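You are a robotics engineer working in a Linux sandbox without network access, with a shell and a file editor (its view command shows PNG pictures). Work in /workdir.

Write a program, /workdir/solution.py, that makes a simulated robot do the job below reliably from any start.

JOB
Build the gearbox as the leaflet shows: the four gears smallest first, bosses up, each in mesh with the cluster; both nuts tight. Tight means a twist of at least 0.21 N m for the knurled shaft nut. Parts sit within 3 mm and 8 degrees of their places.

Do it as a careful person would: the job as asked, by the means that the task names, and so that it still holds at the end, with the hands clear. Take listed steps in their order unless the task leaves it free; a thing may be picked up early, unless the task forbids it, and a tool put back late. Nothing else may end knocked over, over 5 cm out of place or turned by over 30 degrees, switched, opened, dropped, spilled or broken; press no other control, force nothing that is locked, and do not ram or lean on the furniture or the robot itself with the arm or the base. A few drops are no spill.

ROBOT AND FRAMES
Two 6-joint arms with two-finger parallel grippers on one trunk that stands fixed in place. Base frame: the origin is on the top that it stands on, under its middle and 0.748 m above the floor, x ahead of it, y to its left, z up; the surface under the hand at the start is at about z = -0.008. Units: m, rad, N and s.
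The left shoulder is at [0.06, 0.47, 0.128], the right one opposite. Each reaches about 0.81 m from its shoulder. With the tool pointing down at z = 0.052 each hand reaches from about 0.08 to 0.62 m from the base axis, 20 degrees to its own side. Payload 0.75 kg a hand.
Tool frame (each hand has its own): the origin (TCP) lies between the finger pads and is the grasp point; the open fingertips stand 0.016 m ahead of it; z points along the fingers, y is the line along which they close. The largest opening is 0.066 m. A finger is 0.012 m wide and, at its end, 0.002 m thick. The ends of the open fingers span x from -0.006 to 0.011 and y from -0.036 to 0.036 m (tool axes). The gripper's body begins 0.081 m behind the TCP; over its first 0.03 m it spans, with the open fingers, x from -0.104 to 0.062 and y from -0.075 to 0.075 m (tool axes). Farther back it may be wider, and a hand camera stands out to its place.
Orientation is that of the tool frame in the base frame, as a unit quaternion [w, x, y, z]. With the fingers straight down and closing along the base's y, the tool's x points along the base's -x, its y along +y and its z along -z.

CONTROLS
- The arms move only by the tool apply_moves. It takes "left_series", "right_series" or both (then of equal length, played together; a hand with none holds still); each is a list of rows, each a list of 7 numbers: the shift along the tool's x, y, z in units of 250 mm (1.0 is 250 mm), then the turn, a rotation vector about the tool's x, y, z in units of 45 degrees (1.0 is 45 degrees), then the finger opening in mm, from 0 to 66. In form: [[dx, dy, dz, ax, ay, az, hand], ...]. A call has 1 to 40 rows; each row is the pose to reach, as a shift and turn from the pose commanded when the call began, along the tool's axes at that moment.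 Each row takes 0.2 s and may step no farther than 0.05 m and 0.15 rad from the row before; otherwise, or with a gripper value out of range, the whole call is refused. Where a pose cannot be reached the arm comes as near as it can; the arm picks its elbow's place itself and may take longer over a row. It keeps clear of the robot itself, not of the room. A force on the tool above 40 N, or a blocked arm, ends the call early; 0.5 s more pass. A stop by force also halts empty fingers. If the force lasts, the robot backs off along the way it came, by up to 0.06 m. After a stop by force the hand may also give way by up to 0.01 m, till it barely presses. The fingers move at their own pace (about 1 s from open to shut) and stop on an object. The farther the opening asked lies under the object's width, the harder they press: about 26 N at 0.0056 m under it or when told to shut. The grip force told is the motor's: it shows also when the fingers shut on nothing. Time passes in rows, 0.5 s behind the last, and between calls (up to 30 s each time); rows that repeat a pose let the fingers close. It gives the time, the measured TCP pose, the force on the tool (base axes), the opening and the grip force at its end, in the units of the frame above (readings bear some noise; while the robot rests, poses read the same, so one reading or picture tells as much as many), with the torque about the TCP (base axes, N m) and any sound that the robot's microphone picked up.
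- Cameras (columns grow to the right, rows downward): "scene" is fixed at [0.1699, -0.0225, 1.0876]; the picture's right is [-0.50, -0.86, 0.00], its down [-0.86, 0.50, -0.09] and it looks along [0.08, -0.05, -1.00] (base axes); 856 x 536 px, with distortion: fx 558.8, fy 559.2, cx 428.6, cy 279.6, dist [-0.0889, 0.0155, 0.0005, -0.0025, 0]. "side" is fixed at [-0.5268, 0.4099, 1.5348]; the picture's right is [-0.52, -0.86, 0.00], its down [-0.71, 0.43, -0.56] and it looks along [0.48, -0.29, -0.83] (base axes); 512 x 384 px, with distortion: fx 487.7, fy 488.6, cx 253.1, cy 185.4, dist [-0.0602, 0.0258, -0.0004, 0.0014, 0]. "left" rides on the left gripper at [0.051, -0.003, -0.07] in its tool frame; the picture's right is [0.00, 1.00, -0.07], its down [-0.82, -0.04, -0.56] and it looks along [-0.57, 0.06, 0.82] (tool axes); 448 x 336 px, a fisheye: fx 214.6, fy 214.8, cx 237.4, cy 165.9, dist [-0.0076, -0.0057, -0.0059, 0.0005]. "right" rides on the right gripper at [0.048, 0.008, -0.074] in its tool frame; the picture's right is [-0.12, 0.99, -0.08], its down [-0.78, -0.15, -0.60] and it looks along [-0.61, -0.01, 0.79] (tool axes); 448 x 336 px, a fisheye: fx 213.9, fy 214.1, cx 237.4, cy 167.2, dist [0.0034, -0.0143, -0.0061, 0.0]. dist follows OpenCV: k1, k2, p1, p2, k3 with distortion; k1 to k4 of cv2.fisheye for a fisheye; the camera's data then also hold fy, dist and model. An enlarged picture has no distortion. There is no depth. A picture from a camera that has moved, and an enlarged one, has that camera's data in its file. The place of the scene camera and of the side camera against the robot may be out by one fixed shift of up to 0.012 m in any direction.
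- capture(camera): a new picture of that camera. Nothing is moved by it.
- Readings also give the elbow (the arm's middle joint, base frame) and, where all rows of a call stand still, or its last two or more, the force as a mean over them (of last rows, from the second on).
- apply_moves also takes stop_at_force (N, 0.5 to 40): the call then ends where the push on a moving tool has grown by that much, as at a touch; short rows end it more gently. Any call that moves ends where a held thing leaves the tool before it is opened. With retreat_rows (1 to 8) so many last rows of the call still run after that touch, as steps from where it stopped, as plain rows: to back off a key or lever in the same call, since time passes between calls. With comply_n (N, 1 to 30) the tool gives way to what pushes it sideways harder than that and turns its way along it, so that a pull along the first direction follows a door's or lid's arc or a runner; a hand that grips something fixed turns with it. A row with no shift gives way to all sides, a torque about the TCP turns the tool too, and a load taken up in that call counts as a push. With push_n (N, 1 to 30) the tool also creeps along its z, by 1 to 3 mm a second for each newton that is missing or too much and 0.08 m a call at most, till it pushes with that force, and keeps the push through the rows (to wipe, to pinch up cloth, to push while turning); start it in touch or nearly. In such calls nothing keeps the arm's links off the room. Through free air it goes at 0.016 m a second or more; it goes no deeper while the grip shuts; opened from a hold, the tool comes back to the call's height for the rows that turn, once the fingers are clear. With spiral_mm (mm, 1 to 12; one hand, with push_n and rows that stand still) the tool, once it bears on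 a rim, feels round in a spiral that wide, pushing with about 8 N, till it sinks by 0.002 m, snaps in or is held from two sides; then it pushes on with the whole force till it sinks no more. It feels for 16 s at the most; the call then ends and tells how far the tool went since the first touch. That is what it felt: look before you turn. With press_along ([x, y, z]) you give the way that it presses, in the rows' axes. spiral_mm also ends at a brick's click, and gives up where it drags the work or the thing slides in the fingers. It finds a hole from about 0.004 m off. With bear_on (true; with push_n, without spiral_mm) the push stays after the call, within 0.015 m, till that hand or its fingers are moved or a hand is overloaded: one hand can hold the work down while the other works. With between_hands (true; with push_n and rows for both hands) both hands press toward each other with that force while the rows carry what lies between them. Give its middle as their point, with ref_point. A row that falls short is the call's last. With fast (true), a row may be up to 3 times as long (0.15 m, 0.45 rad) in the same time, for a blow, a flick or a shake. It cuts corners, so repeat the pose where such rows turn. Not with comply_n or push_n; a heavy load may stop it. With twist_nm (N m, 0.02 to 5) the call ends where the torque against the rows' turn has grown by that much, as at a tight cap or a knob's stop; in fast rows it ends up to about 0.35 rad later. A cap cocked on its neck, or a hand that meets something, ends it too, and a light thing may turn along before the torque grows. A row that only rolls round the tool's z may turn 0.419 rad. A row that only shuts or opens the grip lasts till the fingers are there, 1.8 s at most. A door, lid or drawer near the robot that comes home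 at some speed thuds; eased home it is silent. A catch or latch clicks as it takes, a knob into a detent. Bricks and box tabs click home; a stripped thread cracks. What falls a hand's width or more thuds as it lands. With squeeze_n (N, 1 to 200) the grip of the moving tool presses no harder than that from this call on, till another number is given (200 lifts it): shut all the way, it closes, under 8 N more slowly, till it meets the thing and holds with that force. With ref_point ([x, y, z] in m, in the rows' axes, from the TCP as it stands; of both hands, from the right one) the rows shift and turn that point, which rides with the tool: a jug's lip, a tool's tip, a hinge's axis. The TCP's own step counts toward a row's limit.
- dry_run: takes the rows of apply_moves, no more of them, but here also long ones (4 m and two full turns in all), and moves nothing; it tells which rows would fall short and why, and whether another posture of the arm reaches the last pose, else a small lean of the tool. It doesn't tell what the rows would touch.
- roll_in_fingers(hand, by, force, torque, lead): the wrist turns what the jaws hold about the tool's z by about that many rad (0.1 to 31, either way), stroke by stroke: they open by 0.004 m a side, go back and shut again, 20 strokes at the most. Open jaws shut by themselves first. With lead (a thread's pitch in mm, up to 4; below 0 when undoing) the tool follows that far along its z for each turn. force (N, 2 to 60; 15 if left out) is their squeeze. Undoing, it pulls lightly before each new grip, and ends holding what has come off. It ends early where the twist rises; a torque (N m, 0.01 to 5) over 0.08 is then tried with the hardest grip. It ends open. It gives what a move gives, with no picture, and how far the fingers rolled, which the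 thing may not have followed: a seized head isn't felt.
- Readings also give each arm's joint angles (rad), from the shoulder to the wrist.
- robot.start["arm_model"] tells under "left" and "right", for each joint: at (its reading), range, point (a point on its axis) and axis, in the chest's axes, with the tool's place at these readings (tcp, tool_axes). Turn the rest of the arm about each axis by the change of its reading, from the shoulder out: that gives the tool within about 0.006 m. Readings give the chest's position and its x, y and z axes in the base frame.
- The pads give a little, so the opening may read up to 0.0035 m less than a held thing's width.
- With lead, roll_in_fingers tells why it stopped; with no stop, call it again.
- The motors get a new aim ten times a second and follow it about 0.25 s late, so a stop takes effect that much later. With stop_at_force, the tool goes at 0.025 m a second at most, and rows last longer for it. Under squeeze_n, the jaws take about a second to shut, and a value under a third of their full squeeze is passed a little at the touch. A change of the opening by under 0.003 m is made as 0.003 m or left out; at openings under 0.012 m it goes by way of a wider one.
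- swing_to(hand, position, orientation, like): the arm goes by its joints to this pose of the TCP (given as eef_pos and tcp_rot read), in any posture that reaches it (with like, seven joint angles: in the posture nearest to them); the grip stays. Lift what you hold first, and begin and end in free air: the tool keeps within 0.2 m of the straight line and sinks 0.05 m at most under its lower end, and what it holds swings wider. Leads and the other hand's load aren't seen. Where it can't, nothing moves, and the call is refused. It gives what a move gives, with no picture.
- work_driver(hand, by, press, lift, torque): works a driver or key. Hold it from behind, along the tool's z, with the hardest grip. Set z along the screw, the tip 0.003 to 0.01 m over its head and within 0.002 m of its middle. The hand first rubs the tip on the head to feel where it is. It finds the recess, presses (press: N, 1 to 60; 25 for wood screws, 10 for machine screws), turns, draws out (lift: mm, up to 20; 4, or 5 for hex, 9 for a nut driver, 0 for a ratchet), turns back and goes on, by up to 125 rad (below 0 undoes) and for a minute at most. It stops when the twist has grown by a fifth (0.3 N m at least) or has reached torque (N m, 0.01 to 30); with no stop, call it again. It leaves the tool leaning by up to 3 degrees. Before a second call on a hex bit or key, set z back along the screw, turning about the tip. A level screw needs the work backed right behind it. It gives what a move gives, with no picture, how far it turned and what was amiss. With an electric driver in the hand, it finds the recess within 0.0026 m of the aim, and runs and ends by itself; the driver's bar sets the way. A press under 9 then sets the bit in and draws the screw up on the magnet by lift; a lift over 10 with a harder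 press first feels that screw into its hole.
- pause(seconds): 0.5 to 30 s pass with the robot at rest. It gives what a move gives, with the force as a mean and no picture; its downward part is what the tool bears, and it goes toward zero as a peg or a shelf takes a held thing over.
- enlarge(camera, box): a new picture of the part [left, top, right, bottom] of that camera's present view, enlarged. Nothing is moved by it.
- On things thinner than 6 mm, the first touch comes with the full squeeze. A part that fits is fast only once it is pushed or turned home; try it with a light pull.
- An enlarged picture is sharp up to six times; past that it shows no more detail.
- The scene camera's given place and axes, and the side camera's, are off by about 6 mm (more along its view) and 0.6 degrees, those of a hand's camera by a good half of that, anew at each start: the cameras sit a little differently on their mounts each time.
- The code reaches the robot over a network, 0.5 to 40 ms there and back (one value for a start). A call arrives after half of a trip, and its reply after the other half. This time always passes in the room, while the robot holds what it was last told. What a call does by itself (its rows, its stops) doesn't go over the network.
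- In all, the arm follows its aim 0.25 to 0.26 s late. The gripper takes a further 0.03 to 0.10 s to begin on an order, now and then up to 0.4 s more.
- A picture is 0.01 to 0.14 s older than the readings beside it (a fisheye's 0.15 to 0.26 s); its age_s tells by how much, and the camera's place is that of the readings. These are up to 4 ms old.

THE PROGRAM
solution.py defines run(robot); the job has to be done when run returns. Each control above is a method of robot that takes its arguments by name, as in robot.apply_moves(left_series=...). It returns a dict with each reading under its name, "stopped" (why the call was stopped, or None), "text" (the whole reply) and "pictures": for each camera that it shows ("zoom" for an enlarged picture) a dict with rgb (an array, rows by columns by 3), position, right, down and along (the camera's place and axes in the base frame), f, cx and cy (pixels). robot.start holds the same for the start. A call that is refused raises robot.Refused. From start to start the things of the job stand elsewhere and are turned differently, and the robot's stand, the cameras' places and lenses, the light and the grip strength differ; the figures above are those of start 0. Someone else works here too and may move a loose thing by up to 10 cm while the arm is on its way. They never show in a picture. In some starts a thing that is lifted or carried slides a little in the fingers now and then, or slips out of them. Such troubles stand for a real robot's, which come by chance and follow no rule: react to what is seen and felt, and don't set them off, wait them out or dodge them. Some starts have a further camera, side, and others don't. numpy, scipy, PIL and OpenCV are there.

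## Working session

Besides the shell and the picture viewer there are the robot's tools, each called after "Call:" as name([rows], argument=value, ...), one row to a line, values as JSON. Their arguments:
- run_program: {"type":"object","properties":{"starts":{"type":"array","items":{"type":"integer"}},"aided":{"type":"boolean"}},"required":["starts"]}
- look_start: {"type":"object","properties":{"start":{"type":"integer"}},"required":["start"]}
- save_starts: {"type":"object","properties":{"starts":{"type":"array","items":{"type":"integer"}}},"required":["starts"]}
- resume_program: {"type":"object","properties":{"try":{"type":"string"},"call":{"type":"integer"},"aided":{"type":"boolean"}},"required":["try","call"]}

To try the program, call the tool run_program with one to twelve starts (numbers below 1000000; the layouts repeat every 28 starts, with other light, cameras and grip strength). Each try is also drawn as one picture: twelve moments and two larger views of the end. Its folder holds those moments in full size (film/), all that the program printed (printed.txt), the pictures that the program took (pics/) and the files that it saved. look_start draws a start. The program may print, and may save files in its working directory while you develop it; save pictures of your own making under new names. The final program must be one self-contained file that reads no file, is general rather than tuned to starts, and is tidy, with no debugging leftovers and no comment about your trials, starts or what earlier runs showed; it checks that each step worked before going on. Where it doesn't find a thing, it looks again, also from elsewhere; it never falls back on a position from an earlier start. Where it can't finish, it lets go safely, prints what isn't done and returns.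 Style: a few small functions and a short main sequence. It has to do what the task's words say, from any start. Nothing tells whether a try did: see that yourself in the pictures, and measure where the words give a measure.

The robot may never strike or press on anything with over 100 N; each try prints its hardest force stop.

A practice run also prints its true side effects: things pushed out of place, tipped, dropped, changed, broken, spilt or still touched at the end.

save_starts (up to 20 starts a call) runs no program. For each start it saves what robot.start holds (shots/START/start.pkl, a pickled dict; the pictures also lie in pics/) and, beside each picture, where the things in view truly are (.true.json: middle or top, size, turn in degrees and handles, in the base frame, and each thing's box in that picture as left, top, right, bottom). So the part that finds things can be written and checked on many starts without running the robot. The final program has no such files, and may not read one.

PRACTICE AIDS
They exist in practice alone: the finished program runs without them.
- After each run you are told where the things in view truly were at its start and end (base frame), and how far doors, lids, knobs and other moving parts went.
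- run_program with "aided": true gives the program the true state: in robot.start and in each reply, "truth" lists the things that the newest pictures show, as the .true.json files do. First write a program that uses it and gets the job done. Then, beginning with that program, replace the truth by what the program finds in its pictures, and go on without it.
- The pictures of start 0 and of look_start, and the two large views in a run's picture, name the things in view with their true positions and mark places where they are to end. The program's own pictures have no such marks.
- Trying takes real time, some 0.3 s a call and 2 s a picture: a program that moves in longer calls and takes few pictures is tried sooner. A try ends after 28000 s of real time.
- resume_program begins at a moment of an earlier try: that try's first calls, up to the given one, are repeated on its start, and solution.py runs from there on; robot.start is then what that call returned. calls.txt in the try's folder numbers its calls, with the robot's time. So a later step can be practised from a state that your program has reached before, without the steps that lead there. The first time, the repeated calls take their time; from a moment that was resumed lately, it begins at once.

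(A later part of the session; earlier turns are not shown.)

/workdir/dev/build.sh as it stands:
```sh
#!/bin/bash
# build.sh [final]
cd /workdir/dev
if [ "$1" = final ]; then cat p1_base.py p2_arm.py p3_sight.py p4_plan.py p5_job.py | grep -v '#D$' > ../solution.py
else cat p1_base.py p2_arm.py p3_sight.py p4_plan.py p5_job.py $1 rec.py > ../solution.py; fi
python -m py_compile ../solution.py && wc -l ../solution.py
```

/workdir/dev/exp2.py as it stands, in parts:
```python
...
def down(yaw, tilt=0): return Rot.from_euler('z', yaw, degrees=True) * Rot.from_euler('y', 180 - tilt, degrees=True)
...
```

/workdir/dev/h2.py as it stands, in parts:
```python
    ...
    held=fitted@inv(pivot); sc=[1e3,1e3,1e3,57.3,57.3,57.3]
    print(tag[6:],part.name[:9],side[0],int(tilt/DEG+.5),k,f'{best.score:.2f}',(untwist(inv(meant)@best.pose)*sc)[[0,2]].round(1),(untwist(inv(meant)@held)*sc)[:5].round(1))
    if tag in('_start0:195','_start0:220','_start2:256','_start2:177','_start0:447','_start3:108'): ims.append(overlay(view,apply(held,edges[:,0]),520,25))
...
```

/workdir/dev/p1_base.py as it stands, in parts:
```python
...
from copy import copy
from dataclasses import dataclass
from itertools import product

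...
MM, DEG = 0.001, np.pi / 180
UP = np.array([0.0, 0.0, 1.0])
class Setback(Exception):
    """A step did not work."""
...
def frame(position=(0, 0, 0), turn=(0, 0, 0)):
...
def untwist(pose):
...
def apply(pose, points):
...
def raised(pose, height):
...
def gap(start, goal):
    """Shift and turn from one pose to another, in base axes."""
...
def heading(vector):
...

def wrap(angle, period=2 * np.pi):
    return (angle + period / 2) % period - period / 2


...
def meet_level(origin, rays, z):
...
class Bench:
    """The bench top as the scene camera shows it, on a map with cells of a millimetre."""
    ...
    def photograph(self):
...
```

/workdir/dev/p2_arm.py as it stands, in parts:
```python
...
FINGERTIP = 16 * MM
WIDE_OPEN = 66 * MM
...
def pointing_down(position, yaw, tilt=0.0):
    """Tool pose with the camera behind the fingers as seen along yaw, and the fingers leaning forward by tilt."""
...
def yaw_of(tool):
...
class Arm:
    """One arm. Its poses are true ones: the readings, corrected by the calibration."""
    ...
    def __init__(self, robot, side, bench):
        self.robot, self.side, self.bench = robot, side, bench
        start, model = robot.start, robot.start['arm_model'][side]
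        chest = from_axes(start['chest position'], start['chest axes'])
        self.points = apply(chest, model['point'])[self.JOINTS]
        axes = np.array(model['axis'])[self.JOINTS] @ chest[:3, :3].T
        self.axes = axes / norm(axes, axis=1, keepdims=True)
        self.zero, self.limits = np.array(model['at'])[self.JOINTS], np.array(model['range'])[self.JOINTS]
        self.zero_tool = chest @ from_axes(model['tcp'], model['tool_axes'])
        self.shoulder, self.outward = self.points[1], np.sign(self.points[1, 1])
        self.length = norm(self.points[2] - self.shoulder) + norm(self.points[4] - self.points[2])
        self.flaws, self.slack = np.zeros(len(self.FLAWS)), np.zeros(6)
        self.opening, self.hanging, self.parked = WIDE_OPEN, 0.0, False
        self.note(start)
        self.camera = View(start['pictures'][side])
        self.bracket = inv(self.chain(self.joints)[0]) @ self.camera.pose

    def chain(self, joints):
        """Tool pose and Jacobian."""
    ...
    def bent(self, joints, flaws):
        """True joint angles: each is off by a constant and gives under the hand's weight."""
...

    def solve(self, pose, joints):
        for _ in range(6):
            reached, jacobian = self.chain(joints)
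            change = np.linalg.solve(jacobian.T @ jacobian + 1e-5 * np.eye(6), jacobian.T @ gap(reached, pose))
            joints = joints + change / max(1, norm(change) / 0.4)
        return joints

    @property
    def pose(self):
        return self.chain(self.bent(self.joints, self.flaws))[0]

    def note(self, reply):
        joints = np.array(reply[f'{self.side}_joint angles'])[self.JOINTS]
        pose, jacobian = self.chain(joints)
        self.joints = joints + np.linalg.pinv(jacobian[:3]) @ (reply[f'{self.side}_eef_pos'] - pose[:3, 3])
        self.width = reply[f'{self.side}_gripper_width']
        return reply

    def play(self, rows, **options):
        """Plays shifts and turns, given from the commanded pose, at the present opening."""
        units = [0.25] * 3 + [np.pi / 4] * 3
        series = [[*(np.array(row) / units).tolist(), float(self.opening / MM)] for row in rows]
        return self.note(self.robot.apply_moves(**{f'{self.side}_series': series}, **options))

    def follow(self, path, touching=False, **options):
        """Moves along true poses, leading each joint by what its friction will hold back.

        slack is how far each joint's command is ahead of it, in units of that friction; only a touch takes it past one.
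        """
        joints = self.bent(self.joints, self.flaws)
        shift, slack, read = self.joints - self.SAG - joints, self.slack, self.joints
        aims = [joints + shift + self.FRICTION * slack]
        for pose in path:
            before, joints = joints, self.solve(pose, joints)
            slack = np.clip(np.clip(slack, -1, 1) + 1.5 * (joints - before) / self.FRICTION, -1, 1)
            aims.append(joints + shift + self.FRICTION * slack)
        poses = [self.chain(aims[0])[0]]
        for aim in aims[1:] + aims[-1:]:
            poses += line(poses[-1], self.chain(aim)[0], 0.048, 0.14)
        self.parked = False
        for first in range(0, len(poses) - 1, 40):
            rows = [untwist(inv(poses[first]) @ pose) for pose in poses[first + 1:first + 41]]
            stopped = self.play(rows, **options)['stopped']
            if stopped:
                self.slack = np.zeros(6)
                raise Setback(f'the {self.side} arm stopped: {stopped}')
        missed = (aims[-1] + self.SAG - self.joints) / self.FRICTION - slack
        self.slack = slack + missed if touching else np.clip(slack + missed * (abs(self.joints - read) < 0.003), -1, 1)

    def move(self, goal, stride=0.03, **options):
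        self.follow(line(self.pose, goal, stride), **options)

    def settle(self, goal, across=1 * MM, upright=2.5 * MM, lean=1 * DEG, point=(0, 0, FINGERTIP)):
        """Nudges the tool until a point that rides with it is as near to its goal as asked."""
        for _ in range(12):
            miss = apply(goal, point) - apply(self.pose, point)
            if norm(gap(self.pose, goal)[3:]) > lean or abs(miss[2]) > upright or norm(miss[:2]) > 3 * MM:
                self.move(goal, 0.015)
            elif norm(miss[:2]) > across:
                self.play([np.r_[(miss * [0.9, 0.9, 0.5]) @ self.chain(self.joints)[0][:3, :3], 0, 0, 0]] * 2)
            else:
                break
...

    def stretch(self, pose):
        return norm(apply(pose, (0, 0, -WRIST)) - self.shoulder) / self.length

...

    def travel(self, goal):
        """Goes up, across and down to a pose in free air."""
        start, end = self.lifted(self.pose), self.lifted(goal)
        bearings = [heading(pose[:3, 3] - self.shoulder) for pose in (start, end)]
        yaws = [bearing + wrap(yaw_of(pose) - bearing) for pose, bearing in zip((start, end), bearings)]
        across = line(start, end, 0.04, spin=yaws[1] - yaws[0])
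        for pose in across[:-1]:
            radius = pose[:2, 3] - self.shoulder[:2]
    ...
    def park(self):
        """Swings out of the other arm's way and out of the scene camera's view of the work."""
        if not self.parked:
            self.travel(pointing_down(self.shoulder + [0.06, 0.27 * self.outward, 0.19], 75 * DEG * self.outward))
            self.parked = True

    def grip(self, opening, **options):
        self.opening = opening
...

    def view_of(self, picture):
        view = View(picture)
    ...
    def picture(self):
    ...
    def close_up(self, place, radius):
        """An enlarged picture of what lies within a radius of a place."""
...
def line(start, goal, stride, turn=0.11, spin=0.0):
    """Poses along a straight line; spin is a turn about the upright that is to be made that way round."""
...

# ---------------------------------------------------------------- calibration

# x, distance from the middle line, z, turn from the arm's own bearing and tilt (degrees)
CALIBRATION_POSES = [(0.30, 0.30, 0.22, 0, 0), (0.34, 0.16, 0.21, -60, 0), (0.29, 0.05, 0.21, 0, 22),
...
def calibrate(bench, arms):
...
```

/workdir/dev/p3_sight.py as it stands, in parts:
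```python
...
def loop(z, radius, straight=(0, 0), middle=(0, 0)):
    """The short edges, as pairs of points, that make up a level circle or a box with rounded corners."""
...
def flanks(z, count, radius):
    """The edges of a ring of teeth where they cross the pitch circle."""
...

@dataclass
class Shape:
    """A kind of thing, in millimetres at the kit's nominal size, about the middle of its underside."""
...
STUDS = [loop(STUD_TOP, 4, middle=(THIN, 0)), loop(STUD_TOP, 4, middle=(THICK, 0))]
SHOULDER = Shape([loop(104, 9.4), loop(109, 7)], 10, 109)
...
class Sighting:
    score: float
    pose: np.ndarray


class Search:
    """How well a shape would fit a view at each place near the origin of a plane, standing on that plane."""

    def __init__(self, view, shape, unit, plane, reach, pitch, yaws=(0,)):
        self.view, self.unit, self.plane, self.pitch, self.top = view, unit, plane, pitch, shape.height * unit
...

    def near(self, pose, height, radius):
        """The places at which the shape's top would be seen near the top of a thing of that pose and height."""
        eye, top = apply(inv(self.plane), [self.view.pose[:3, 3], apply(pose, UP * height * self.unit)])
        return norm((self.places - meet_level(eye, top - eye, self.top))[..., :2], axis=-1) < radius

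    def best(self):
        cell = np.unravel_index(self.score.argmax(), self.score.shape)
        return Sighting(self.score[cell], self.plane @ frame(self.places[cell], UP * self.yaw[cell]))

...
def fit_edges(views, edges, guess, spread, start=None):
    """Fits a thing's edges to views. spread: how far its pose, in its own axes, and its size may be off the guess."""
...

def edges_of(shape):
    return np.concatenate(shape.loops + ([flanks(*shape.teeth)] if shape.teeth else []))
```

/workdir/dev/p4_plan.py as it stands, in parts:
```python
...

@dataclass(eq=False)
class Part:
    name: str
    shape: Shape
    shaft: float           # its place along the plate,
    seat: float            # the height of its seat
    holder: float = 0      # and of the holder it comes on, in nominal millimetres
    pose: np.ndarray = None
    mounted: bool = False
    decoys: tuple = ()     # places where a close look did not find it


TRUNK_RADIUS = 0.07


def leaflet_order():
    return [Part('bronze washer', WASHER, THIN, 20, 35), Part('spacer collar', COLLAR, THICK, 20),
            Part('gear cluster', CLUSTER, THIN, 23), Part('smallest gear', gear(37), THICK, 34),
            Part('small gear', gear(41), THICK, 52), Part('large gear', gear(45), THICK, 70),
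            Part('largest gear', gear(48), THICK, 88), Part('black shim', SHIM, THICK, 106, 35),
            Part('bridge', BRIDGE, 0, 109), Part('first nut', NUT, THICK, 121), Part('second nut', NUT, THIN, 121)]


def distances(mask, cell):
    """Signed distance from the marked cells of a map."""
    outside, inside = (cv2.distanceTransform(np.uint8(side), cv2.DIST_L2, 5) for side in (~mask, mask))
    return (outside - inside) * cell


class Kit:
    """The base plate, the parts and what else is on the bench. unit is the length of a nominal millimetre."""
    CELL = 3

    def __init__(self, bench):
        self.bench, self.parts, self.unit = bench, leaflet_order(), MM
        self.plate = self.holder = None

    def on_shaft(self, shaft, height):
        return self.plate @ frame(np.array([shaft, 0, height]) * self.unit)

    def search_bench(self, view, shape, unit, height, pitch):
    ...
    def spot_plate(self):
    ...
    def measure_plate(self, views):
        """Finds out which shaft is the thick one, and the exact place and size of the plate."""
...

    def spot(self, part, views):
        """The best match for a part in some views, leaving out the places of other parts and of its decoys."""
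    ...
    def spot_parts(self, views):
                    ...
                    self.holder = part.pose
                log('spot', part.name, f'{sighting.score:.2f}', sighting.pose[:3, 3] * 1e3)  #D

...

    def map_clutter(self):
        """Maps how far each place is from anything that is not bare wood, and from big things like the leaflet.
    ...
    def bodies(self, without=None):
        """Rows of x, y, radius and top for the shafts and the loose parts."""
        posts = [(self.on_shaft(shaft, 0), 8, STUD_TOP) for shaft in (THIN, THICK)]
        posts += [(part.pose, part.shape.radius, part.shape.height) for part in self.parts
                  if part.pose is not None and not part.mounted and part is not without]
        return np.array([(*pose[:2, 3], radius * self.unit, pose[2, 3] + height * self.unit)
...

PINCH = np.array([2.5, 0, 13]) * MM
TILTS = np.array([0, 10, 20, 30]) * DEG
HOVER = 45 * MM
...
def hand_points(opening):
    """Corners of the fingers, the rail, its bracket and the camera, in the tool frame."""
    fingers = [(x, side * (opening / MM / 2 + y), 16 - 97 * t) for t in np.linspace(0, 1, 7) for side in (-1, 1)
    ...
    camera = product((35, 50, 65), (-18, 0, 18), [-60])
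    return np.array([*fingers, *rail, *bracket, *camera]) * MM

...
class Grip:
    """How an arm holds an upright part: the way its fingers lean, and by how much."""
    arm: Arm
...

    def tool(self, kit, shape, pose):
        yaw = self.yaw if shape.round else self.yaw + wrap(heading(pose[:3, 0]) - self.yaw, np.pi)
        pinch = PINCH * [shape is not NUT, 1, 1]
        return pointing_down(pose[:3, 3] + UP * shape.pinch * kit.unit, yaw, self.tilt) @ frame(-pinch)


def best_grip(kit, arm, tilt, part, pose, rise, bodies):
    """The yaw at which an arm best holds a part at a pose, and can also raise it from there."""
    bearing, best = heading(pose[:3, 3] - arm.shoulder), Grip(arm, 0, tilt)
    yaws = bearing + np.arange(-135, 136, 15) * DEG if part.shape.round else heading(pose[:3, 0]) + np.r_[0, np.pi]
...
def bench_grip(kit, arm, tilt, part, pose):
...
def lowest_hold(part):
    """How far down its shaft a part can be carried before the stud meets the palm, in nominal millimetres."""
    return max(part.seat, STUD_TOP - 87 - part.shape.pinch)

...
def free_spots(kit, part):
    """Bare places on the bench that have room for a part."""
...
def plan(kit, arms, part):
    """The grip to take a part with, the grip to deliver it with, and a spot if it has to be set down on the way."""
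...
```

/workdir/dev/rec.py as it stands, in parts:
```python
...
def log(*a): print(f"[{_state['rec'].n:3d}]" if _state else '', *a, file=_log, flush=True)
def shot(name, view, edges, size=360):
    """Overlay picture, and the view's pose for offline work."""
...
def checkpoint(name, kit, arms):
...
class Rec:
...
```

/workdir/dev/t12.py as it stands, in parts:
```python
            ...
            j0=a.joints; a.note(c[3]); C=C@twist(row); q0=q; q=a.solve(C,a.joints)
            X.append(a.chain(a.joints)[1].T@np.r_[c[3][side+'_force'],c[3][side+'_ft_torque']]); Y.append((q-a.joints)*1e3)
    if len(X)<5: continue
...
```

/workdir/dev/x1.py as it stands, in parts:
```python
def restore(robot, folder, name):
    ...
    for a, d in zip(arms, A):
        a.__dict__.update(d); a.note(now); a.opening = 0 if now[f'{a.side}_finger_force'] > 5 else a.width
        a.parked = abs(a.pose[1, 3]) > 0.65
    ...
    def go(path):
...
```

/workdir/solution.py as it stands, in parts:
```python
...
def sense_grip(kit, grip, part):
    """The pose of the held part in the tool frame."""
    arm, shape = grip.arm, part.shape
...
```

View /workdir/pics/a.png

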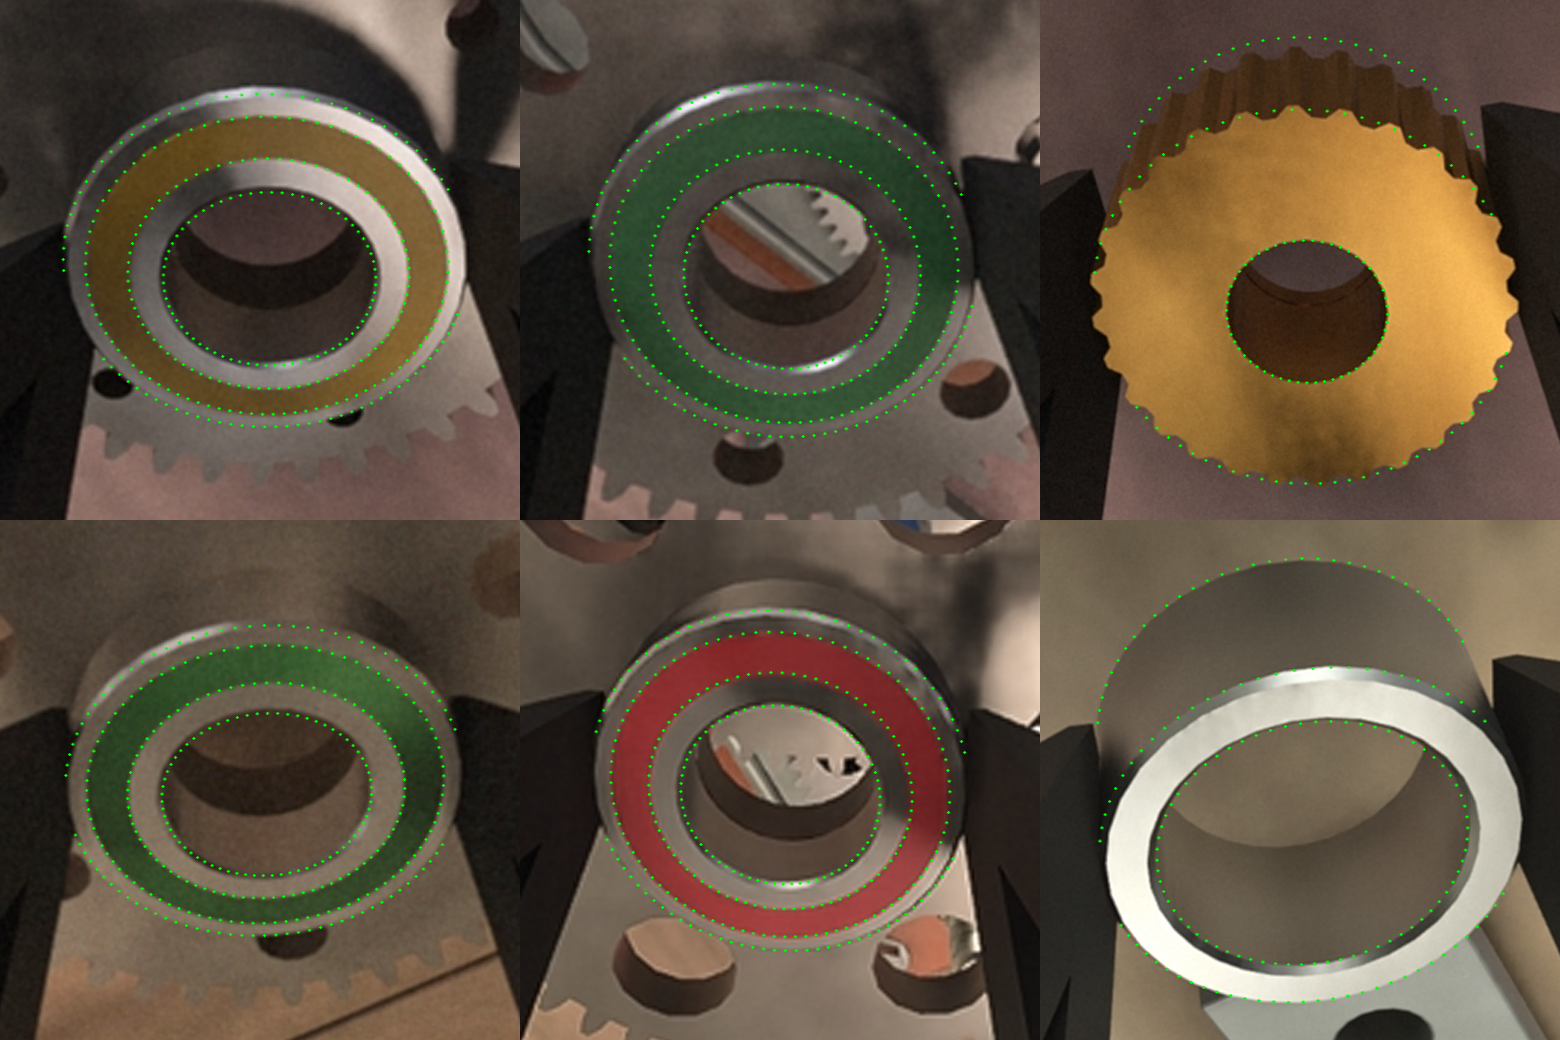

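```bash
cd /workdir/dev; mkdir -p v1; cp p*.py v1/; python - <<'E'
import re
def sub(f, a, b, n=1):
    s=open(f).read(); assert a in s, (f,a); open(f,'w').write(s.replace(a,b,n))
def between(f, a, b, new):
    s=open(f).read(); i=s.index(a); j=s.index(b,i) if b else len(s); open(f,'w').write(s[:i]+new+s[j:])
# ---- p1
sub('p1_base.py','from dataclasses import dataclass\n','from dataclasses import dataclass, replace\n')
sub('p1_base.py','''def wrap(angle''','''def level_way(angle):
    return np.array([np.cos(angle), np.sin(angle), 0])


def wrap(angle''')
# ---- p2
f='p2_arm.py'
sub(f,"self.opening, self.hanging, self.parked = WIDE_OPEN, 0.0, False","self.opening, self.hanging, self.parked, self.other = WIDE_OPEN, 0.0, False, None")
between(f,'    def note(self','    def stretch(','''    @property
    def holding(self):
        return self.opening == 0 and self.width > 4 * MM

    def note(self, reply):
        joints = np.array(reply[f'{self.side}_joint angles'])[self.JOINTS]
        pose, jacobian = self.chain(joints)
        self.joints = joints + np.linalg.pinv(jacobian[:3]) @ (reply[f'{self.side}_eef_pos'] - pose[:3, 3])
        self.width = reply[f'{self.side}_gripper_width']

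    def play(self, rows, **options):
        """Plays shifts and turns, given from the commanded pose, at the present opening. Returns why it stopped."""
        units = [0.25] * 3 + [np.pi / 4] * 3
        series = [[*(np.array(row) / units).tolist(), float(self.opening / MM)] for row in rows]
        reply = self.robot.apply_moves(**{f'{self.side}_series': series}, **options)
        self.note(reply)
        if reply['stopped']:
            self.slack = self.SAG / self.FRICTION
        return reply['stopped'] or ''

    def follow(self, path, touching=False):
        """Moves along true poses, leading each joint by what its friction will hold back.

        slack is how far each joint's command is ahead of it, in units of that friction; only a touch takes it past one.
        """
        joints = self.bent(self.joints, self.flaws)
        shift, slack, read = self.joints - self.SAG - joints, self.slack, self.joints
        aims = [joints + shift + self.FRICTION * slack]
        for pose in path:
            before, joints = joints, self.solve(pose, joints)
            slack = np.clip(np.clip(slack, -1, 1) + 1.5 * (joints - before) / self.FRICTION, -1, 1)
            aims.append(joints + shift + self.FRICTION * slack)
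        poses = through([self.chain(aim)[0] for aim in aims + aims[-1:]], 0.048, 0.14)
        self.parked = False
        for first in range(0, len(poses) - 1, 40):
            stopped = self.play([untwist(inv(poses[first]) @ pose) for pose in poses[first + 1:first + 41]])
            if stopped and touching and 'left the tool' not in stopped:
                return
            if stopped:
                raise Setback(stopped)
        missed = (aims[-1] + self.SAG - self.joints) / self.FRICTION - slack
        self.slack = slack + missed if touching else np.clip(slack + missed * (abs(self.joints - read) < 0.003), -1, 1)

    def move(self, *goals, stride=0.015, touching=False):
        self.follow(through([self.pose, *goals], stride)[1:], touching)

    def descend(self, goal, tolerance, point=(0, 0, FINGERTIP)):
        """Comes down to a pose, anew until a point that rides with the tool is as near to its goal as asked."""
        for attempt in range(5):
            if attempt:
                self.move(raised(goal, 8 * MM))
            self.move(goal, stride=0.01)
            miss = apply(goal, point) - apply(self.pose, point)
            if norm(miss[:2]) < tolerance and abs(miss[2]) < 2.5 * MM:
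                break
        log('   descend', attempt, miss * 1e3)  #D

    def roll(self, angle, stride=0.4, **options):
        """Turns the last joint alone. Returns why it stopped."""
        angles = np.linspace(0, angle, int(abs(angle) / stride) + 2)[1:]
        return self.play(np.outer(angles, np.eye(6)[5]), **options)

''')
between(f,'    def travel(self','        start, end = self.lifted','''    def travel(self, goal):
        self.other.park()
        self.swing(goal)

    def swing(self, goal):
        """Goes up, across and down to a pose in free air."""
''')
sub(f,"self.travel(pointing_down(self.shoulder","self.swing(pointing_down(self.shoulder")
between(f,'    def grip(self','    def view_of','''    def grip(self, opening, squeeze=200):
        self.opening = opening
        self.play(np.zeros((2, 6)), squeeze_n=squeeze)

''')
sub(f,'''

# ---------------------------------------------------------------- calibration''','''

def through(corners, stride, turn=0.11):
    return corners[:1] + [pose for start, goal in zip(corners, corners[1:]) for pose in line(start, goal, stride, turn)]


def nearest(arms, place):
    return min(arms, key=lambda arm: norm(arm.shoulder - place))


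# ---------------------------------------------------------------- calibration''')
# ---- p3
f='p3_sight.py'
between(f,'@dataclass\nclass Shape','STUDS = ','''@dataclass(eq=False)
class Shape:
    """A kind of thing, in millimetres at the kit's nominal size, about the middle of its underside."""
    loops: list
    radius: float
    height: float
    width: float = 0       # where the fingers hold it
    tips: float = 0        # and how high their tips then are
    teeth: tuple = ()      # height, count, pitch radius
    feet: tuple = ()       # lower edges of its walls, running with the outside on their right
    round: bool = True

    def seen_from(self, view, pose, unit):
        """The shape with those of its lower edges that face the camera."""
        eye = apply(inv(pose), view.pose[:3, 3]) / unit
        facing = [foot[np.cross(eye - foot[:, 0], foot[:, 1] - foot[:, 0])[:, 2] > 0] for foot in self.feet]
        return replace(self, loops=self.loops + facing, feet=())

    def plain(self):
        """The shape for slanting views, in which a gear's boss is a surer mark than its teeth."""
        return replace(self, teeth=(), radius=20) if self.loops is BOSS else self

    def edges(self, unit):
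        return np.concatenate(self.loops + ([flanks(*self.teeth)] if self.teeth else [])) * unit


def ring(bore, radius, height, tips, *feet):
    return Shape([loop(height, bore), loop(height, radius)], radius, height, 2 * radius, tips, feet=feet)


def gear(count):
    return Shape(BOSS, count + 2, 18, 38.4, 10, (8.5, count, count))


BOSS = [loop(17.7, 9.95), loop(18.2, 13.1), loop(18.2, 16.85), loop(17.7, 18.8)]
WASHER = ring(6.1, 14, 3, -6, loop(0.3, 14), loop(0.3, 6.1)[:, ::-1])
SHIM = ring(10.3, 18, 3, -6, loop(0.3, 18), loop(0.3, 10.3)[:, ::-1])
COLLAR = ring(9.85, 13.5, 14, 2, loop(0.6, 13.5))
NUT = ring(5.3, 13.8, 14, 2, loop(2.5, 13.8))
CLUSTER = Shape([loop(86, 5.9), loop(86, 8.2)], 44, 86, 18.3, 74, (7.3, 55, 42.6))
BRIDGE = Shape([loop(12, 1, (47, 15)), loop(12, 5.9, middle=(30, 0)), loop(12, 5.9, middle=(-30, 0))],
               51, 12, 32, 2, feet=(loop(0, 1, (47, 15)),), round=False)
THIN, THICK, THREAD_TOP, STUD_TOP = 30, -30, 131.5, 136
''')
sub(f,'''    score: float
    pose: np.ndarray
''','''    score: float
    pose: np.ndarray
    eye: np.ndarray


def best_of(sightings):
    return max(sightings, key=lambda sighting: sighting.score)
''')
sub(f,'''    def best(self):
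        cell = np.unravel_index(self.score.argmax(), self.score.shape)
        return Sighting(self.score[cell], self.plane @ frame(self.places[cell], UP * self.yaw[cell]))''','''    def best(self, weight=1.0):
        score = self.score * weight
        cell = np.unravel_index(score.argmax(), score.shape)
        return Sighting(score[cell], self.plane @ frame(self.places[cell], UP * self.yaw[cell]), self.view.pose[:3, 3])''')
between(f,'\n\ndef edges_of',None,'')
# ---- p4
f='p4_plan.py'
between(f,'    pose: np.ndarray = None','def distances','''    pose: np.ndarray = None
    lost_at: np.ndarray = None
    grip: object = None    # the grip that brought it to its shaft
    tight: bool = False


TRUNK_RADIUS = 0.07


def leaflet_order():
    return [Part('bronze washer', WASHER, THIN, 22, 35), Part('spacer collar', COLLAR, THICK, 22),
            Part('gear cluster', CLUSTER, THIN, 25), Part('smallest gear', gear(37), THICK, 36),
            Part('small gear', gear(41), THICK, 54), Part('large gear', gear(45), THICK, 72),
            Part('largest gear', gear(48), THICK, 90), Part('black shim', SHIM, THICK, 108, 35),
            Part('bridge', BRIDGE, 0, 111), Part('first nut', NUT, THICK, 123), Part('second nut', NUT, THIN, 123)]


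''')
between(f,'    def spot(self, part, views)','    def map_clutter','''    def spot(self, part, views, heights, decoys=()):
        """The best match for a part in some views, away from other parts and from decoys, and best where it was lost."""
        finds = []
        others = [(other.pose, other.shape) for other in self.parts if other.pose is not None]
        for view, height in product(views, heights):
            search, weight = self.search_bench(view, part.shape, self.unit, height, MM), 1 - height / 1000
            for pose, shape in others + [(decoy, part.shape) for decoy in decoys] + [(self.on_shaft(THICK, 0), SHOULDER)]:
                apart = search.apart(pose, shape.height)
                weight = weight * (apart > 8 * MM) * np.where(apart < shape.radius * self.unit, 0.8, 1)
            if part.lost_at is not None:
                weight = weight * np.where(search.apart(part.lost_at, 0) < 0.13, 1, 0.7)
            elif height == part.holder > 0:
                weight = weight * np.where(self.holder is None or search.apart(self.holder, 3) < 60 * MM, 1.4, 0.9)
            finds.append(search.best(weight))
        return best_of(finds)

    def spot_parts(self):
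        """Looks for all the parts in the scene picture, the big and unmistakable ones first."""
        for part in sorted(self.parts, key=lambda part: -part.shape.radius):
            sighting = self.spot(part, [self.bench.view], {0, part.holder})
            part.pose = sighting.pose if sighting.score > 0.45 else None
            if part.holder and self.holder is None:
                self.holder = part.pose
            log('spot', part.name, f'{sighting.score:.2f}', sighting.pose[:3, 3] * 1e3)  #D

''')
sub('p3_sight.py','''    def near(self, pose, height, radius):
        """The places at which the shape's top would be seen near the top of a thing of that pose and height."""''','''    def apart(self, pose, height):
        """For each place, how far the shape's top would be seen from the top of a thing of that pose and height."""''')
sub('p3_sight.py',"[..., :2], axis=-1) < radius","[..., :2], axis=-1)")
sub(f,"for the shafts and the loose parts","for the shafts and the parts")
sub(f,"if part.pose is not None and not part.mounted and part is not without]","if part.pose is not None and part is not without]")
sub(f,"PINCH = np.array([2.5, 0, 13]) * MM\n","")
sub(f,'''    return np.array([*fingers, *rail, *bracket, *camera]) * MM''','''    motor = product((-35, 45), (-40, -20, 0, 20, 40), (-105, -130))
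    return np.array([*fingers, *rail, *bracket, *camera, *motor]) * MM''')
sub(f,"the rail, its bracket and the camera,","the rail, its bracket, the camera and the motor,")
between(f,'    def tool(self, kit','\n\ndef best_grip','''    def tool(self, kit, shape, pose):
        """A nut is held on the axis of the wrist, anything else in the middle of the pads or at their lower corner."""
        yaw = self.yaw if shape.round else self.yaw + wrap(heading(pose[:3, 0]) - self.yaw, np.pi)
        across = 0.7 * MM if shape is NUT else np.interp(self.tilt, (0, 20 * DEG), (2.5 * MM, 5.5 * MM))
        standing = frame(pose[:3, 3], np.cross(UP, pose[:3, 2]))
        return standing @ pointing_down(UP * shape.tips * kit.unit, yaw, self.tilt) @ frame((-across, 0, -FINGERTIP))
''')
sub(f,'"""How an arm holds an upright part','"""How an arm holds a part')
sub(f,"STUD_TOP - 87 - part.shape.pinch","STUD_TOP - 90 - part.shape.tips")
E
cat > p5_job.py <<'E'


# ---------------------------------------------------------------- looking with the hands

SEATED = 2.5 * MM
LOOKOUTS = [(0.17, 0.08), (0.13, 0.25), (0.40, 0.10), (0.40, 0.32), (0.33, 0.52)]


def look_round(arm, place, radius):
    """Views of a place from three sides, taken high over it."""
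    bearing, views = heading(place - arm.shoulder), []
    arm.opening = WIDE_OPEN
    for turn, tilt in ((-60, 10), (0, 0), (70, 10)):
        yaw = bearing + turn * DEG
        arm.travel(arm.lifted(pointing_down(place - 25 * MM * level_way(yaw), yaw, tilt * DEG)))
        views.append(arm.close_up(place, radius))
    return views


def look_out(kit, arm):
    """Views of the bench on an arm's own side."""
    views = []
    for x, y in LOOKOUTS:
        place = np.array([x, y * arm.outward, kit.bench.z])
        arm.travel(arm.lifted(pointing_down(place + UP * 0.22, heading(place - arm.shoulder), -10 * DEG)))
        views.append(arm.close_up(place, 0.17))
    return views


def examine(kit, arm, shape, sighting):
    """Finds out at what height along the line of a sighting a part lies, and at what slant."""
    lid = frame(UP * shape.height * kit.unit)
    top = sighting.pose @ lid
    highest = 130 if norm(gap(kit.plate, top)[:2]) < 0.1 else 45
    tops = [meet_level(sighting.eye, top[:3, 3] - sighting.eye, kit.bench.z + (shape.height + rise) * kit.unit)
            for rise in range(0, highest, 5)]
    views = look_round(arm, tops[len(tops) // 2], (shape.radius + 15 + highest / 3) * kit.unit)
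    slants = [np.zeros(3)] + [level_way(way * DEG) * slant * DEG for slant in (12, 24) for way in range(0, 360, 45)]
    yaws = heading(top[:3, 0]) + (np.zeros(1) if shape.round else np.arange(-6, 7, 2) * DEG)

    def agreement(place, slant):
        searches = [Search(view, shape, kit.unit, frame(place, slant) @ inv(lid), 6 * MM, 0.9 * MM, yaws) for view in views]
        searches[0].score = np.mean([search.score for search in searches], axis=0)
        return searches[0].best(1 - 0.2 * norm(slant))

    best = best_of(agreement(place, slant) for place, slant in product(tops, slants))
    fitted, _ = fit_edges(views, apply(inv(lid), shape.edges(kit.unit)), best.pose @ lid,
                          [2 * MM, 2 * MM, 3 * MM, 5 * DEG, 5 * DEG, 2 * DEG, 0])
    best.pose = fitted @ inv(lid)
    log('  examine', f'{best.score:.2f}', best.pose[:3, 3] * 1e3, best.pose[:2, 2] / DEG, [shot(f'examine{i}', v, apply(best.pose, shape.edges(kit.unit))) for i, v in enumerate(views)])  #D
    if best.pose[2, 3] < kit.bench.z + 2.5 * MM:
        best.pose = frame([*best.pose[:2, 3], kit.bench.z], UP * heading(best.pose[:3, 0]))
    return best


def find(kit, arms, part):
    """Looks for a part whose place is not known: with the scene camera, then with each hand."""
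    for arm in arms:
        arm.park()
    kit.bench.photograph()
    kit.map_clutter()
    decoys = []
    for scout in (None, *arms):
        views = look_out(kit, scout) if scout else [kit.bench.view]
        for _ in range(3):
            sighting = kit.spot(part, views, (0, 20, 35) if scout else (0, 35, 70, 105), decoys)
            log('  candidate', f'{sighting.score:.2f}', sighting.pose[:3, 3] * 1e3)  #D
            if sighting.score < 0.28:
                break
            closer = examine(kit, nearest(arms, sighting.pose[:3, 3]), part.shape, sighting)
            if closer.score > 0.45:
                part.pose = closer.pose
                return
            decoys.append(sighting.pose)
    raise Setback('it is nowhere to be seen')


def inspect(kit, arm, part):
    """Measures the place of a part under the hand."""
    view = arm.close_up(apply(part.pose, UP * part.shape.height / 2 * kit.unit), part.shape.radius * kit.unit + 15 * MM)
    shape = part.shape.seen_from(view, part.pose, kit.unit)
    yaws = [0] if shape.round else np.arange(-20, 21, 2) * DEG
    sighting = Search(view, shape, kit.unit, part.pose, 15 * MM, 0.5 * MM, yaws).best()
    edges = shape.plain().edges(kit.unit)
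    fitted, _ = fit_edges([view], edges, sighting.pose, [MM, MM, 0, 0, 0, 2 * DEG, 0])
    log('  inspect', f'{sighting.score:.2f}', gap(part.pose, fitted)[:2] * 1e3, shot('inspect', view, apply(fitted, edges)))  #D
    if sighting.score < 0.38:
        part.pose, part.lost_at = None, part.pose
        raise Setback('it is not where it was seen')
    part.pose = fitted


def behind_fingers(arm, view, points):
    """Which points the fingers hide in a hand's view."""
    eye, points = apply(inv(arm.pose), view.pose[:3, 3]), apply(inv(arm.pose), points)
    hidden = np.zeros(len(points), bool)
    for side, depth in product((-1, 1), (0, 3 * MM, 6 * MM, 15 * MM, 30 * MM)):
        share = (side * (arm.width / 2 + depth) - eye[1]) / (points[:, 1] - eye[1] + 1e-9)
        x, _, z = (eye + share[:, None] * (points - eye)).T
        back = FINGERTIP + MM - z
        hidden |= (0 < share) & (share < 1.05) & (back > max(0, 2 * depth - 12 * MM)) & (abs(x - 3 * MM) < 6 * MM + back / 4)
    return hidden


def sense_grip(kit, grip, part):
    """The pose of the held part in the tool frame."""
    arm, shape, upright = grip.arm, part.shape.plain(), frame(turn=UP * grip.yaw)
    feel(kit, arm, part.shape)
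    meant = arm.pose @ inv(grip.tool(kit, part.shape, upright)) @ upright
    view = arm.close_up(apply(meant, UP * (shape.height * 0.7 - 2) * kit.unit), (shape.radius + 9) * kit.unit)
    shape, pivot = shape.seen_from(view, meant, kit.unit), frame(UP * (shape.height - 4) * kit.unit)
    sway = 12 if part.shape in (CLUSTER, BRIDGE) else 0
    sighting = best_of(Search(view, shape, kit.unit, meant @ pivot @ frame(UP * slide * MM, (0, lean * DEG, 0)) @ inv(pivot),
                              np.array([9, 3]) * MM, (0.6 if sway else 0.35) * MM).best(1 - abs(slide) / 150)
                       for slide in np.arange(-9, 5, 3 if sway else 1.5) for lean in np.arange(-sway, sway + 1, 1.5))
    edges = shape.edges(kit.unit)
    edges = edges[~behind_fingers(arm, view, apply(sighting.pose, edges[:, 0]))]
    fitted, _ = fit_edges([view], apply(inv(pivot), edges), sighting.pose @ pivot,
                          [2 * MM, 1 * MM, 2 * MM, sway / 24 * DEG, sway / 4 * DEG, 2 * DEG, 0])
    pose = fitted @ inv(pivot)
    log('  held', f'{sighting.score:.2f} w {(arm.width - shape.width * kit.unit) * 1e3:.1f}', (untwist(inv(meant) @ pose) * [1e3, 1e3, 1e3, 57.3, 57.3, 57.3])[:5 if sway else 3], shot('held', view, apply(pose, edges)))  #D
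    if sighting.score < 0.3:
        raise Setback('it sits askew in the fingers')
    return inv(arm.pose) @ pose @ frame(turn=UP * -untwist(inv(meant) @ pose)[5] * shape.round)


def sense_plate(kit, arm, view, screen=None, radius=0.0):
    """By how much the plate seems shifted to an arm in its present posture; a held disc may screen a part of it."""
    top = kit.on_shaft(0, STUD_TOP)
    edges = np.concatenate([kit.outline, apply(kit.plate, np.concatenate(STUDS) * kit.unit)])
    edges, eye = edges[~behind_fingers(arm, view, edges[:, 0])], view.pose[:3, 3]
    if screen is not None:
        edges = edges[norm(meet_level(eye, edges[:, 0] - eye, screen[2]) - screen, axis=1) > radius]
    edges = apply(inv(top), edges)
    fitted, _ = fit_edges([view], edges, top, [0.4 * MM, 0.4 * MM, 0.4 * MM, 0.1 * DEG, 0.1 * DEG, 0.1 * DEG, 0])
    log('  plate', gap(top, fitted)[:3] * 1e3, shot('plate', view, apply(fitted, edges)))  #D
    return fitted @ inv(top)


def sense_seat(kit, part):
    """Looks for a part along its shaft from the side, and notes its pose. Tells whether it sits on its seat."""
    grip, arm, seat = part.grip, part.grip.arm, kit.on_shaft(part.shaft, part.seat)
    back = level_way(grip.yaw) * (55 - 70 * np.sin(grip.tilt)) * MM
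    arm.opening = WIDE_OPEN
    arm.travel(arm.lifted(pointing_down(seat[:3, 3] - back, grip.yaw, grip.tilt)))
    shift = sense_plate(kit, arm, arm.picture())
    view = arm.close_up(kit.on_shaft(part.shaft, (part.seat + STUD_TOP) / 2)[:3, 3], 70 * MM)
    view.pose = inv(shift) @ view.pose
    shape = part.shape.plain().seen_from(view, seat, kit.unit)
    sighting = best_of(Search(view, shape, kit.unit, raised(seat, rise * kit.unit), 4 * MM, 0.6 * MM).best(1 - rise / 400)
                       for rise in range(0, STUD_TOP + 3 - part.seat, 3))
    top = apply(seat, UP * shape.height * kit.unit)
    ray = apply(sighting.pose, UP * shape.height * kit.unit) - sighting.eye
    miss = sighting.eye + ray * norm((top - sighting.eye)[:2]) / norm(ray[:2]) - top
    log('  seat', f'{sighting.score:.2f}', miss * 1e3, shot('seat', view, apply(sighting.pose, shape.edges(kit.unit))))  #D
    if sighting.score < 0.25 or part.shape is SHIM and boss_is_bare(kit, view, seat):
        part.pose, part.grip, part.lost_at = None, None, seat
        raise Setback('it is not on its shaft')
    part.pose = raised(seat, miss[2])
    return norm(miss) < SEATED * (1.4 if part.shape is NUT else 1)


def boss_is_bare(kit, view, seat):
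    """Whether the inner edge of the coloured ring shows on the gear under a seat."""
    log('  bare', Search(view, Shape([loop(0, 13.1)], 14, 0), kit.unit, seat, 2 * MM, 0.5 * MM).best().score)  #D
    return Search(view, Shape([loop(0, 13.1)], 14, 0), kit.unit, seat, 2 * MM, 0.5 * MM).best().score > 0.5


# ---------------------------------------------------------------- handling

def feel(kit, arm, shape):
    if abs(arm.width - shape.width * kit.unit + 1.3 * MM) > 2.7 * MM:
        raise Setback('it is not between the fingers')


def take_hold(kit, grip, part):
    arm, shape = grip.arm, part.shape
    tool = grip.tool(kit, shape, part.pose)
    tool = raised(tool, max(0, kit.bench.z - 3 * MM - apply(tool, (0, 0, FINGERTIP))[2]))
    arm.grip(shape.width * kit.unit + 14 * MM)
    arm.descend(frame(part.pose[:3, 2] * (shape.height - shape.tips + 6) * kit.unit) @ tool, 1.7 * MM)
    if shape.tips < 0:
        arm.move(tool, stride=0.006, touching=True)
    else:
        arm.descend(tool, 1.7 * MM)
    log('  at grip', gap(arm.pose, tool)[:3] * 1e3)  #D
    arm.grip(0)
    feel(kit, arm, shape)


def let_go(kit, arm):
    """Opens the fingers a little and draws the hand straight up, clear of the studs where it is near them."""
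    arm.grip(min(max(arm.width, 20 * MM) + 12 * MM, WIDE_OPEN) if arm.opening == 0 else arm.opening)
    arm.hanging = 0
    to_top = gap(arm.pose, kit.on_shaft(0, STUD_TOP + 35))
    arm.move(raised(arm.pose, max(to_top[2], 5 * MM) if norm(to_top[:2]) < 60 * MM else HOVER), stride=0.02)


def pick_up(kit, grip, part):
    arm = grip.arm
    arm.opening = WIDE_OPEN
    arm.travel(raised(grip.tool(kit, part.shape, part.pose), HOVER))
    inspect(kit, arm, part)
    take_hold(kit, grip, part)
    part.pose, arm.hanging = None, max(0, part.shape.tips) * kit.unit
    arm.move(raised(arm.pose, HOVER))


def set_down(kit, grip, part, spot):
    arm, tool = grip.arm, grip.tool(kit, part.shape, spot)
    tool = raised(tool, max(0, -part.shape.tips) * kit.unit)
    arm.travel(raised(tool, HOVER))
    arm.descend(raised(tool, 14 * MM), 3 * MM)
    arm.move(raised(tool, -2 * MM), stride=0.005, touching=True)
    part.pose = frame(spot[:3, 3], UP * yaw_of(tool))
    let_go(kit, arm)


def sink(arm, held, seat, goal, meshing=False):
    """Lowers the held part along its shaft to a height over its seat. Tells whether it got there.

    Where it catches it is lifted a little and turned by a third of a tooth, and, unless it is teeth that catch, jiggled.
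    """
    def at(height, aside=(0, 0, 0)):
        return frame(aside + UP * height) @ seat @ inv(held)

    catches = 0
    while catches < 14:
        height = (inv(seat) @ arm.pose @ held)[2, 3]
        if height < goal + 2.2 * MM:
            return True
        aim = max(goal, height - 15 * MM) - 3 * MM
        arm.move(at(aim), stride=0.006, touching=True)
        offset = gap(seat, arm.pose @ held)[:3]
        log('  sink', f'{aim * 1e3:.0f}', offset * 1e3, '' if offset[2] < aim + 8 * MM else 'caught')  #D
        if offset[2] < max(goal + 2.2 * MM, (height + aim) / 2):
            seat = frame(np.r_[offset[:2] * max(0, 1 - 1.5 * MM / norm(offset[:2])), 0]) @ seat
            continue
        catches, height = catches + 1, offset[2]
        seat = seat @ frame(turn=UP * 2.7 * DEG * meshing * (1 if catches < 8 else -1))
        star = [level_way(catches + corner * 6 * np.pi / 7) * (1.5 + (catches - 1) % 3) * MM for corner in range(7)]
        asides = [np.zeros(3)] + (star + [np.zeros(3)] if height > 9 * MM or not meshing else [])
        arm.move(at(height + 6 * MM), *(at(max(goal - 3 * MM, height - 6 * MM), aside) for aside in asides),
                 stride=0.003, touching=True)
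        log('  hop', gap(seat, arm.pose @ held)[:3] * 1e3)  #D
    return False


def slide_down(kit, part, held, seat):
    """Takes a part that is held on or over its shaft as far down as the hand can follow, and lets it go."""
    arm = part.grip.arm
    lowest = THREAD_TOP if part.shape is NUT else lowest_hold(part) + (6 if part.shape is SHIM else 0)
    if not sink(arm, held, seat, (lowest - part.seat) * kit.unit, part.shape.loops is BOSS):
        raise Setback('it catches on its shaft')
    if part.shape is NUT:
        arm.roll(STROKE / 2 - max(0, arm.joints[5]), 0.25, twist_nm=0.15)
    let_go(kit, arm)


def thread_on(kit, grip, part):
    arm, tool = grip.arm, grip.tool(kit, part.shape, kit.on_shaft(part.shaft, STUD_TOP))
    arm.travel(raised(tool, 20 * MM))
    part.grip, held = grip, sense_grip(kit, grip, part)
    shift = sense_plate(kit, arm, arm.picture(), apply(arm.pose @ held, UP * 5 * MM), (part.shape.radius + 4) * kit.unit)
    top = frame((shift @ kit.on_shaft(part.shaft, STUD_TOP))[:3, 3], UP * yaw_of(tool))
    arm.descend(raised(top, 5 * MM) @ inv(held), 0.9 * MM, held[:3, 3])
    slide_down(kit, part, held, raised(top, (part.seat - STUD_TOP) * kit.unit))


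def reseat(kit, part):
    """Grips a part that stands too high on its shaft and takes it farther down."""
    arm, tool = part.grip.arm, part.grip.tool(kit, part.shape, kit.on_shaft(part.shaft, STUD_TOP))
    arm.travel(raised(tool, 15 * MM))
    take_hold(kit, part.grip, part)
    standing = frame(part.pose[:3, 3], UP * yaw_of(tool))
    seat = frame(kit.on_shaft(part.shaft, part.seat)[:3, 3], UP * yaw_of(tool))
    slide_down(kit, part, inv(arm.pose) @ standing, seat)


STROKE = 4.4
TIGHT = 0.3


def pinch_axis(kit, arm, tips, width, roll, squeeze):
    """Closes the fingers round a place on a shaft's axis, with the last joint at a given angle."""
    def centred():
        return pointing_down(tips[:3, 3], yaw_of(arm.pose)) @ frame((-0.7 * MM, 0, -FINGERTIP))

    arm.grip(width * kit.unit + 18 * MM)
    for rolled in (False, True, True, True):
        if norm(gap(arm.pose, centred())[:3] * [1, 1, 0.7]) > (1.6 if rolled else 4) * MM:
            arm.move(centred(), stride=0.01)
        if not rolled:
            arm.roll(roll - arm.joints[5])
    log('  pinch', gap(arm.pose, centred())[:3] * 1e3)  #D
    arm.grip(0, squeeze)


def over_shaft(kit, arms, part):
    top = kit.on_shaft(part.shaft, STUD_TOP + 35)[:3, 3]
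    arm = nearest(arms, top)
    arm.travel(pointing_down(top, heading(top - arm.shoulder)))
    return arm


def centre_shim(kit, arms, part):
    """The boss under the shim is hardly wider than it, so gripping the boss from two sides centres the shim."""
    arm = over_shaft(kit, arms, part)
    for roll in (-0.8, 0.8):
        pinch_axis(kit, arm, kit.on_shaft(part.shaft, part.seat - 4), SHIM.width, roll, 10)
    let_go(kit, arm)


def screw_down(kit, arms, part):
    """Runs a nut down with a light grip; where it stalls, turns it slowly with the hardest grip until it is tight."""
    arm, tips, stalled = over_shaft(kit, arms, part), kit.on_shaft(part.shaft, part.seat + 6), False
    for _ in range(18):
        pinch_axis(kit, arm, tips, NUT.width, -0.6 if stalled else -STROKE / 2, 200 if stalled else 15)
        feel(kit, arm, NUT)
        if stalled and 'torque' in arm.roll(1.15, 0.03, twist_nm=TIGHT):
            part.tight = True
            break
        stalled = not stalled and bool(arm.roll(STROKE, 0.25, twist_nm=0.15))
        log('  stroke', f'{arm.joints[5]:.1f} w {arm.width * 1e3:.1f}', gap(tips, arm.pose)[:2] * 1e3)  #D
    log('  tight', f'{arm.joints[5]:.2f} w {arm.width * 1e3:.1f}', gap(tips, arm.pose)[:2] * 1e3, arm.robot.last[arm.side + '_ft_torque'], arm.robot.last[arm.side + '_finger_force'])  #D
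    let_go(kit, arm)


# ---------------------------------------------------------------- the job

def advance(kit, arms, part):
    """Takes the next step with a part. Tells whether it is seen to be in its place."""
    if part.grip:
        if sense_seat(kit, part) and (part.tight or part.shape is not NUT):
            return True
        if part.shape is NUT:
            screw_down(kit, arms, part)
        elif part.shape is SHIM:
            centre_shim(kit, arms, part)
        else:
            reseat(kit, part)
    elif part.pose is None:
        find(kit, arms, part)
    else:
        take, deliver, spot = plan(kit, arms, part)
        pick_up(kit, take, part)
        if spot is None:
            thread_on(kit, deliver, part)
        else:
            set_down(kit, deliver, part, spot)
    return False


def free_hand(kit, arm, part):
    """After a setback: lets a part go where it rests or is threaded, and otherwise sets it down on a free spot."""
    arm.grip(0)
    lifted = part.pose is None
    below_top = gap(arm.pose, kit.on_shaft(part.shaft, STUD_TOP + part.shape.tips + 12))[2] > 0
    if arm.holding and lifted and not (part.grip and below_top):
        part.grip = None
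        set_down(kit, *way_aside(kit, arm, part))
        return
    if lifted:
        part.lost_at = frame([*arm.pose[:2, 3], kit.bench.z])
    let_go(kit, arm)


def mount(kit, arms, part):
    for _ in range(16):
        try:
            for arm in arms:
                if arm.opening == 0:
                    free_hand(kit, arm, part)
            if advance(kit, arms, part):
                return
        except (Setback, kit.bench.robot.Refused) as setback:
            print(f'{part.name}: {setback}')
            log('SETBACK', str(setback)[:70], [arm.pose[:3, 3] * 1e3 for arm in arms if not arm.parked])  #D
    for arm in arms:
        if arm.opening == 0:
            free_hand(kit, arm, part)
    raise Setback(f'the {part.name} could not be put in its place')


def survey(bench, arms):
    """Calibrates the arms and finds the plate and the parts."""
    for arm in arms:
        arm.park()
    bench.photograph()
    calibrate(bench, arms)
    kit = Kit(bench)
    kit.spot_plate()
    kit.measure_plate(look_round(nearest(arms, kit.plate[:3, 3]), kit.on_shaft(0, 70)[:3, 3], 0.1))
    kit.spot_parts()
    kit.map_clutter()
    return kit


def run(robot):
    robot = Rec(robot)  #D
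    bench = Bench(robot)
    arms = left, right = Arm(robot, 'left', bench), Arm(robot, 'right', bench)
    left.other, right.other = right, left
    missing = [part.name for part in leaflet_order()]
    try:
        kit = survey(bench, arms)
        for part in kit.parts:
            checkpoint(part.name, kit, arms)  #D
            mount(kit, arms, part)
            missing.remove(part.name)
        print('The gearbox is built.')
    except (Setback, robot.Refused) as setback:
        print(f'Stopped: {setback}. Not done: {", ".join(missing)}.')
    for arm in arms:
        arm.park()
    log('END', missing, robot.clock); robot.capture(camera='scene')  #D
E
cat >> p4_plan.py <<'E'


def way_aside(kit, arm, part):
    """The grip, the part and a near, free spot at which an arm can set down the part that it holds."""
    spots, room = free_spots(kit, part)
    tilt = np.arccos(-arm.pose[2, 2])
    near = np.argsort(norm(spots - arm.pose[:3, 3], axis=1) + norm(spots - arm.shoulder, axis=1) - 4 * np.minimum(room, 25 * MM))
    poses = [frame(spot, UP * yaw_of(arm.pose)) for spot in spots[near[:25]]]
    return min(((bench_grip(kit, arm, tilt, part, pose), part, pose) for pose in poses), key=lambda way: way[0].cost)
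E
./build.sh
```

```text
1388 ../solution.py
```

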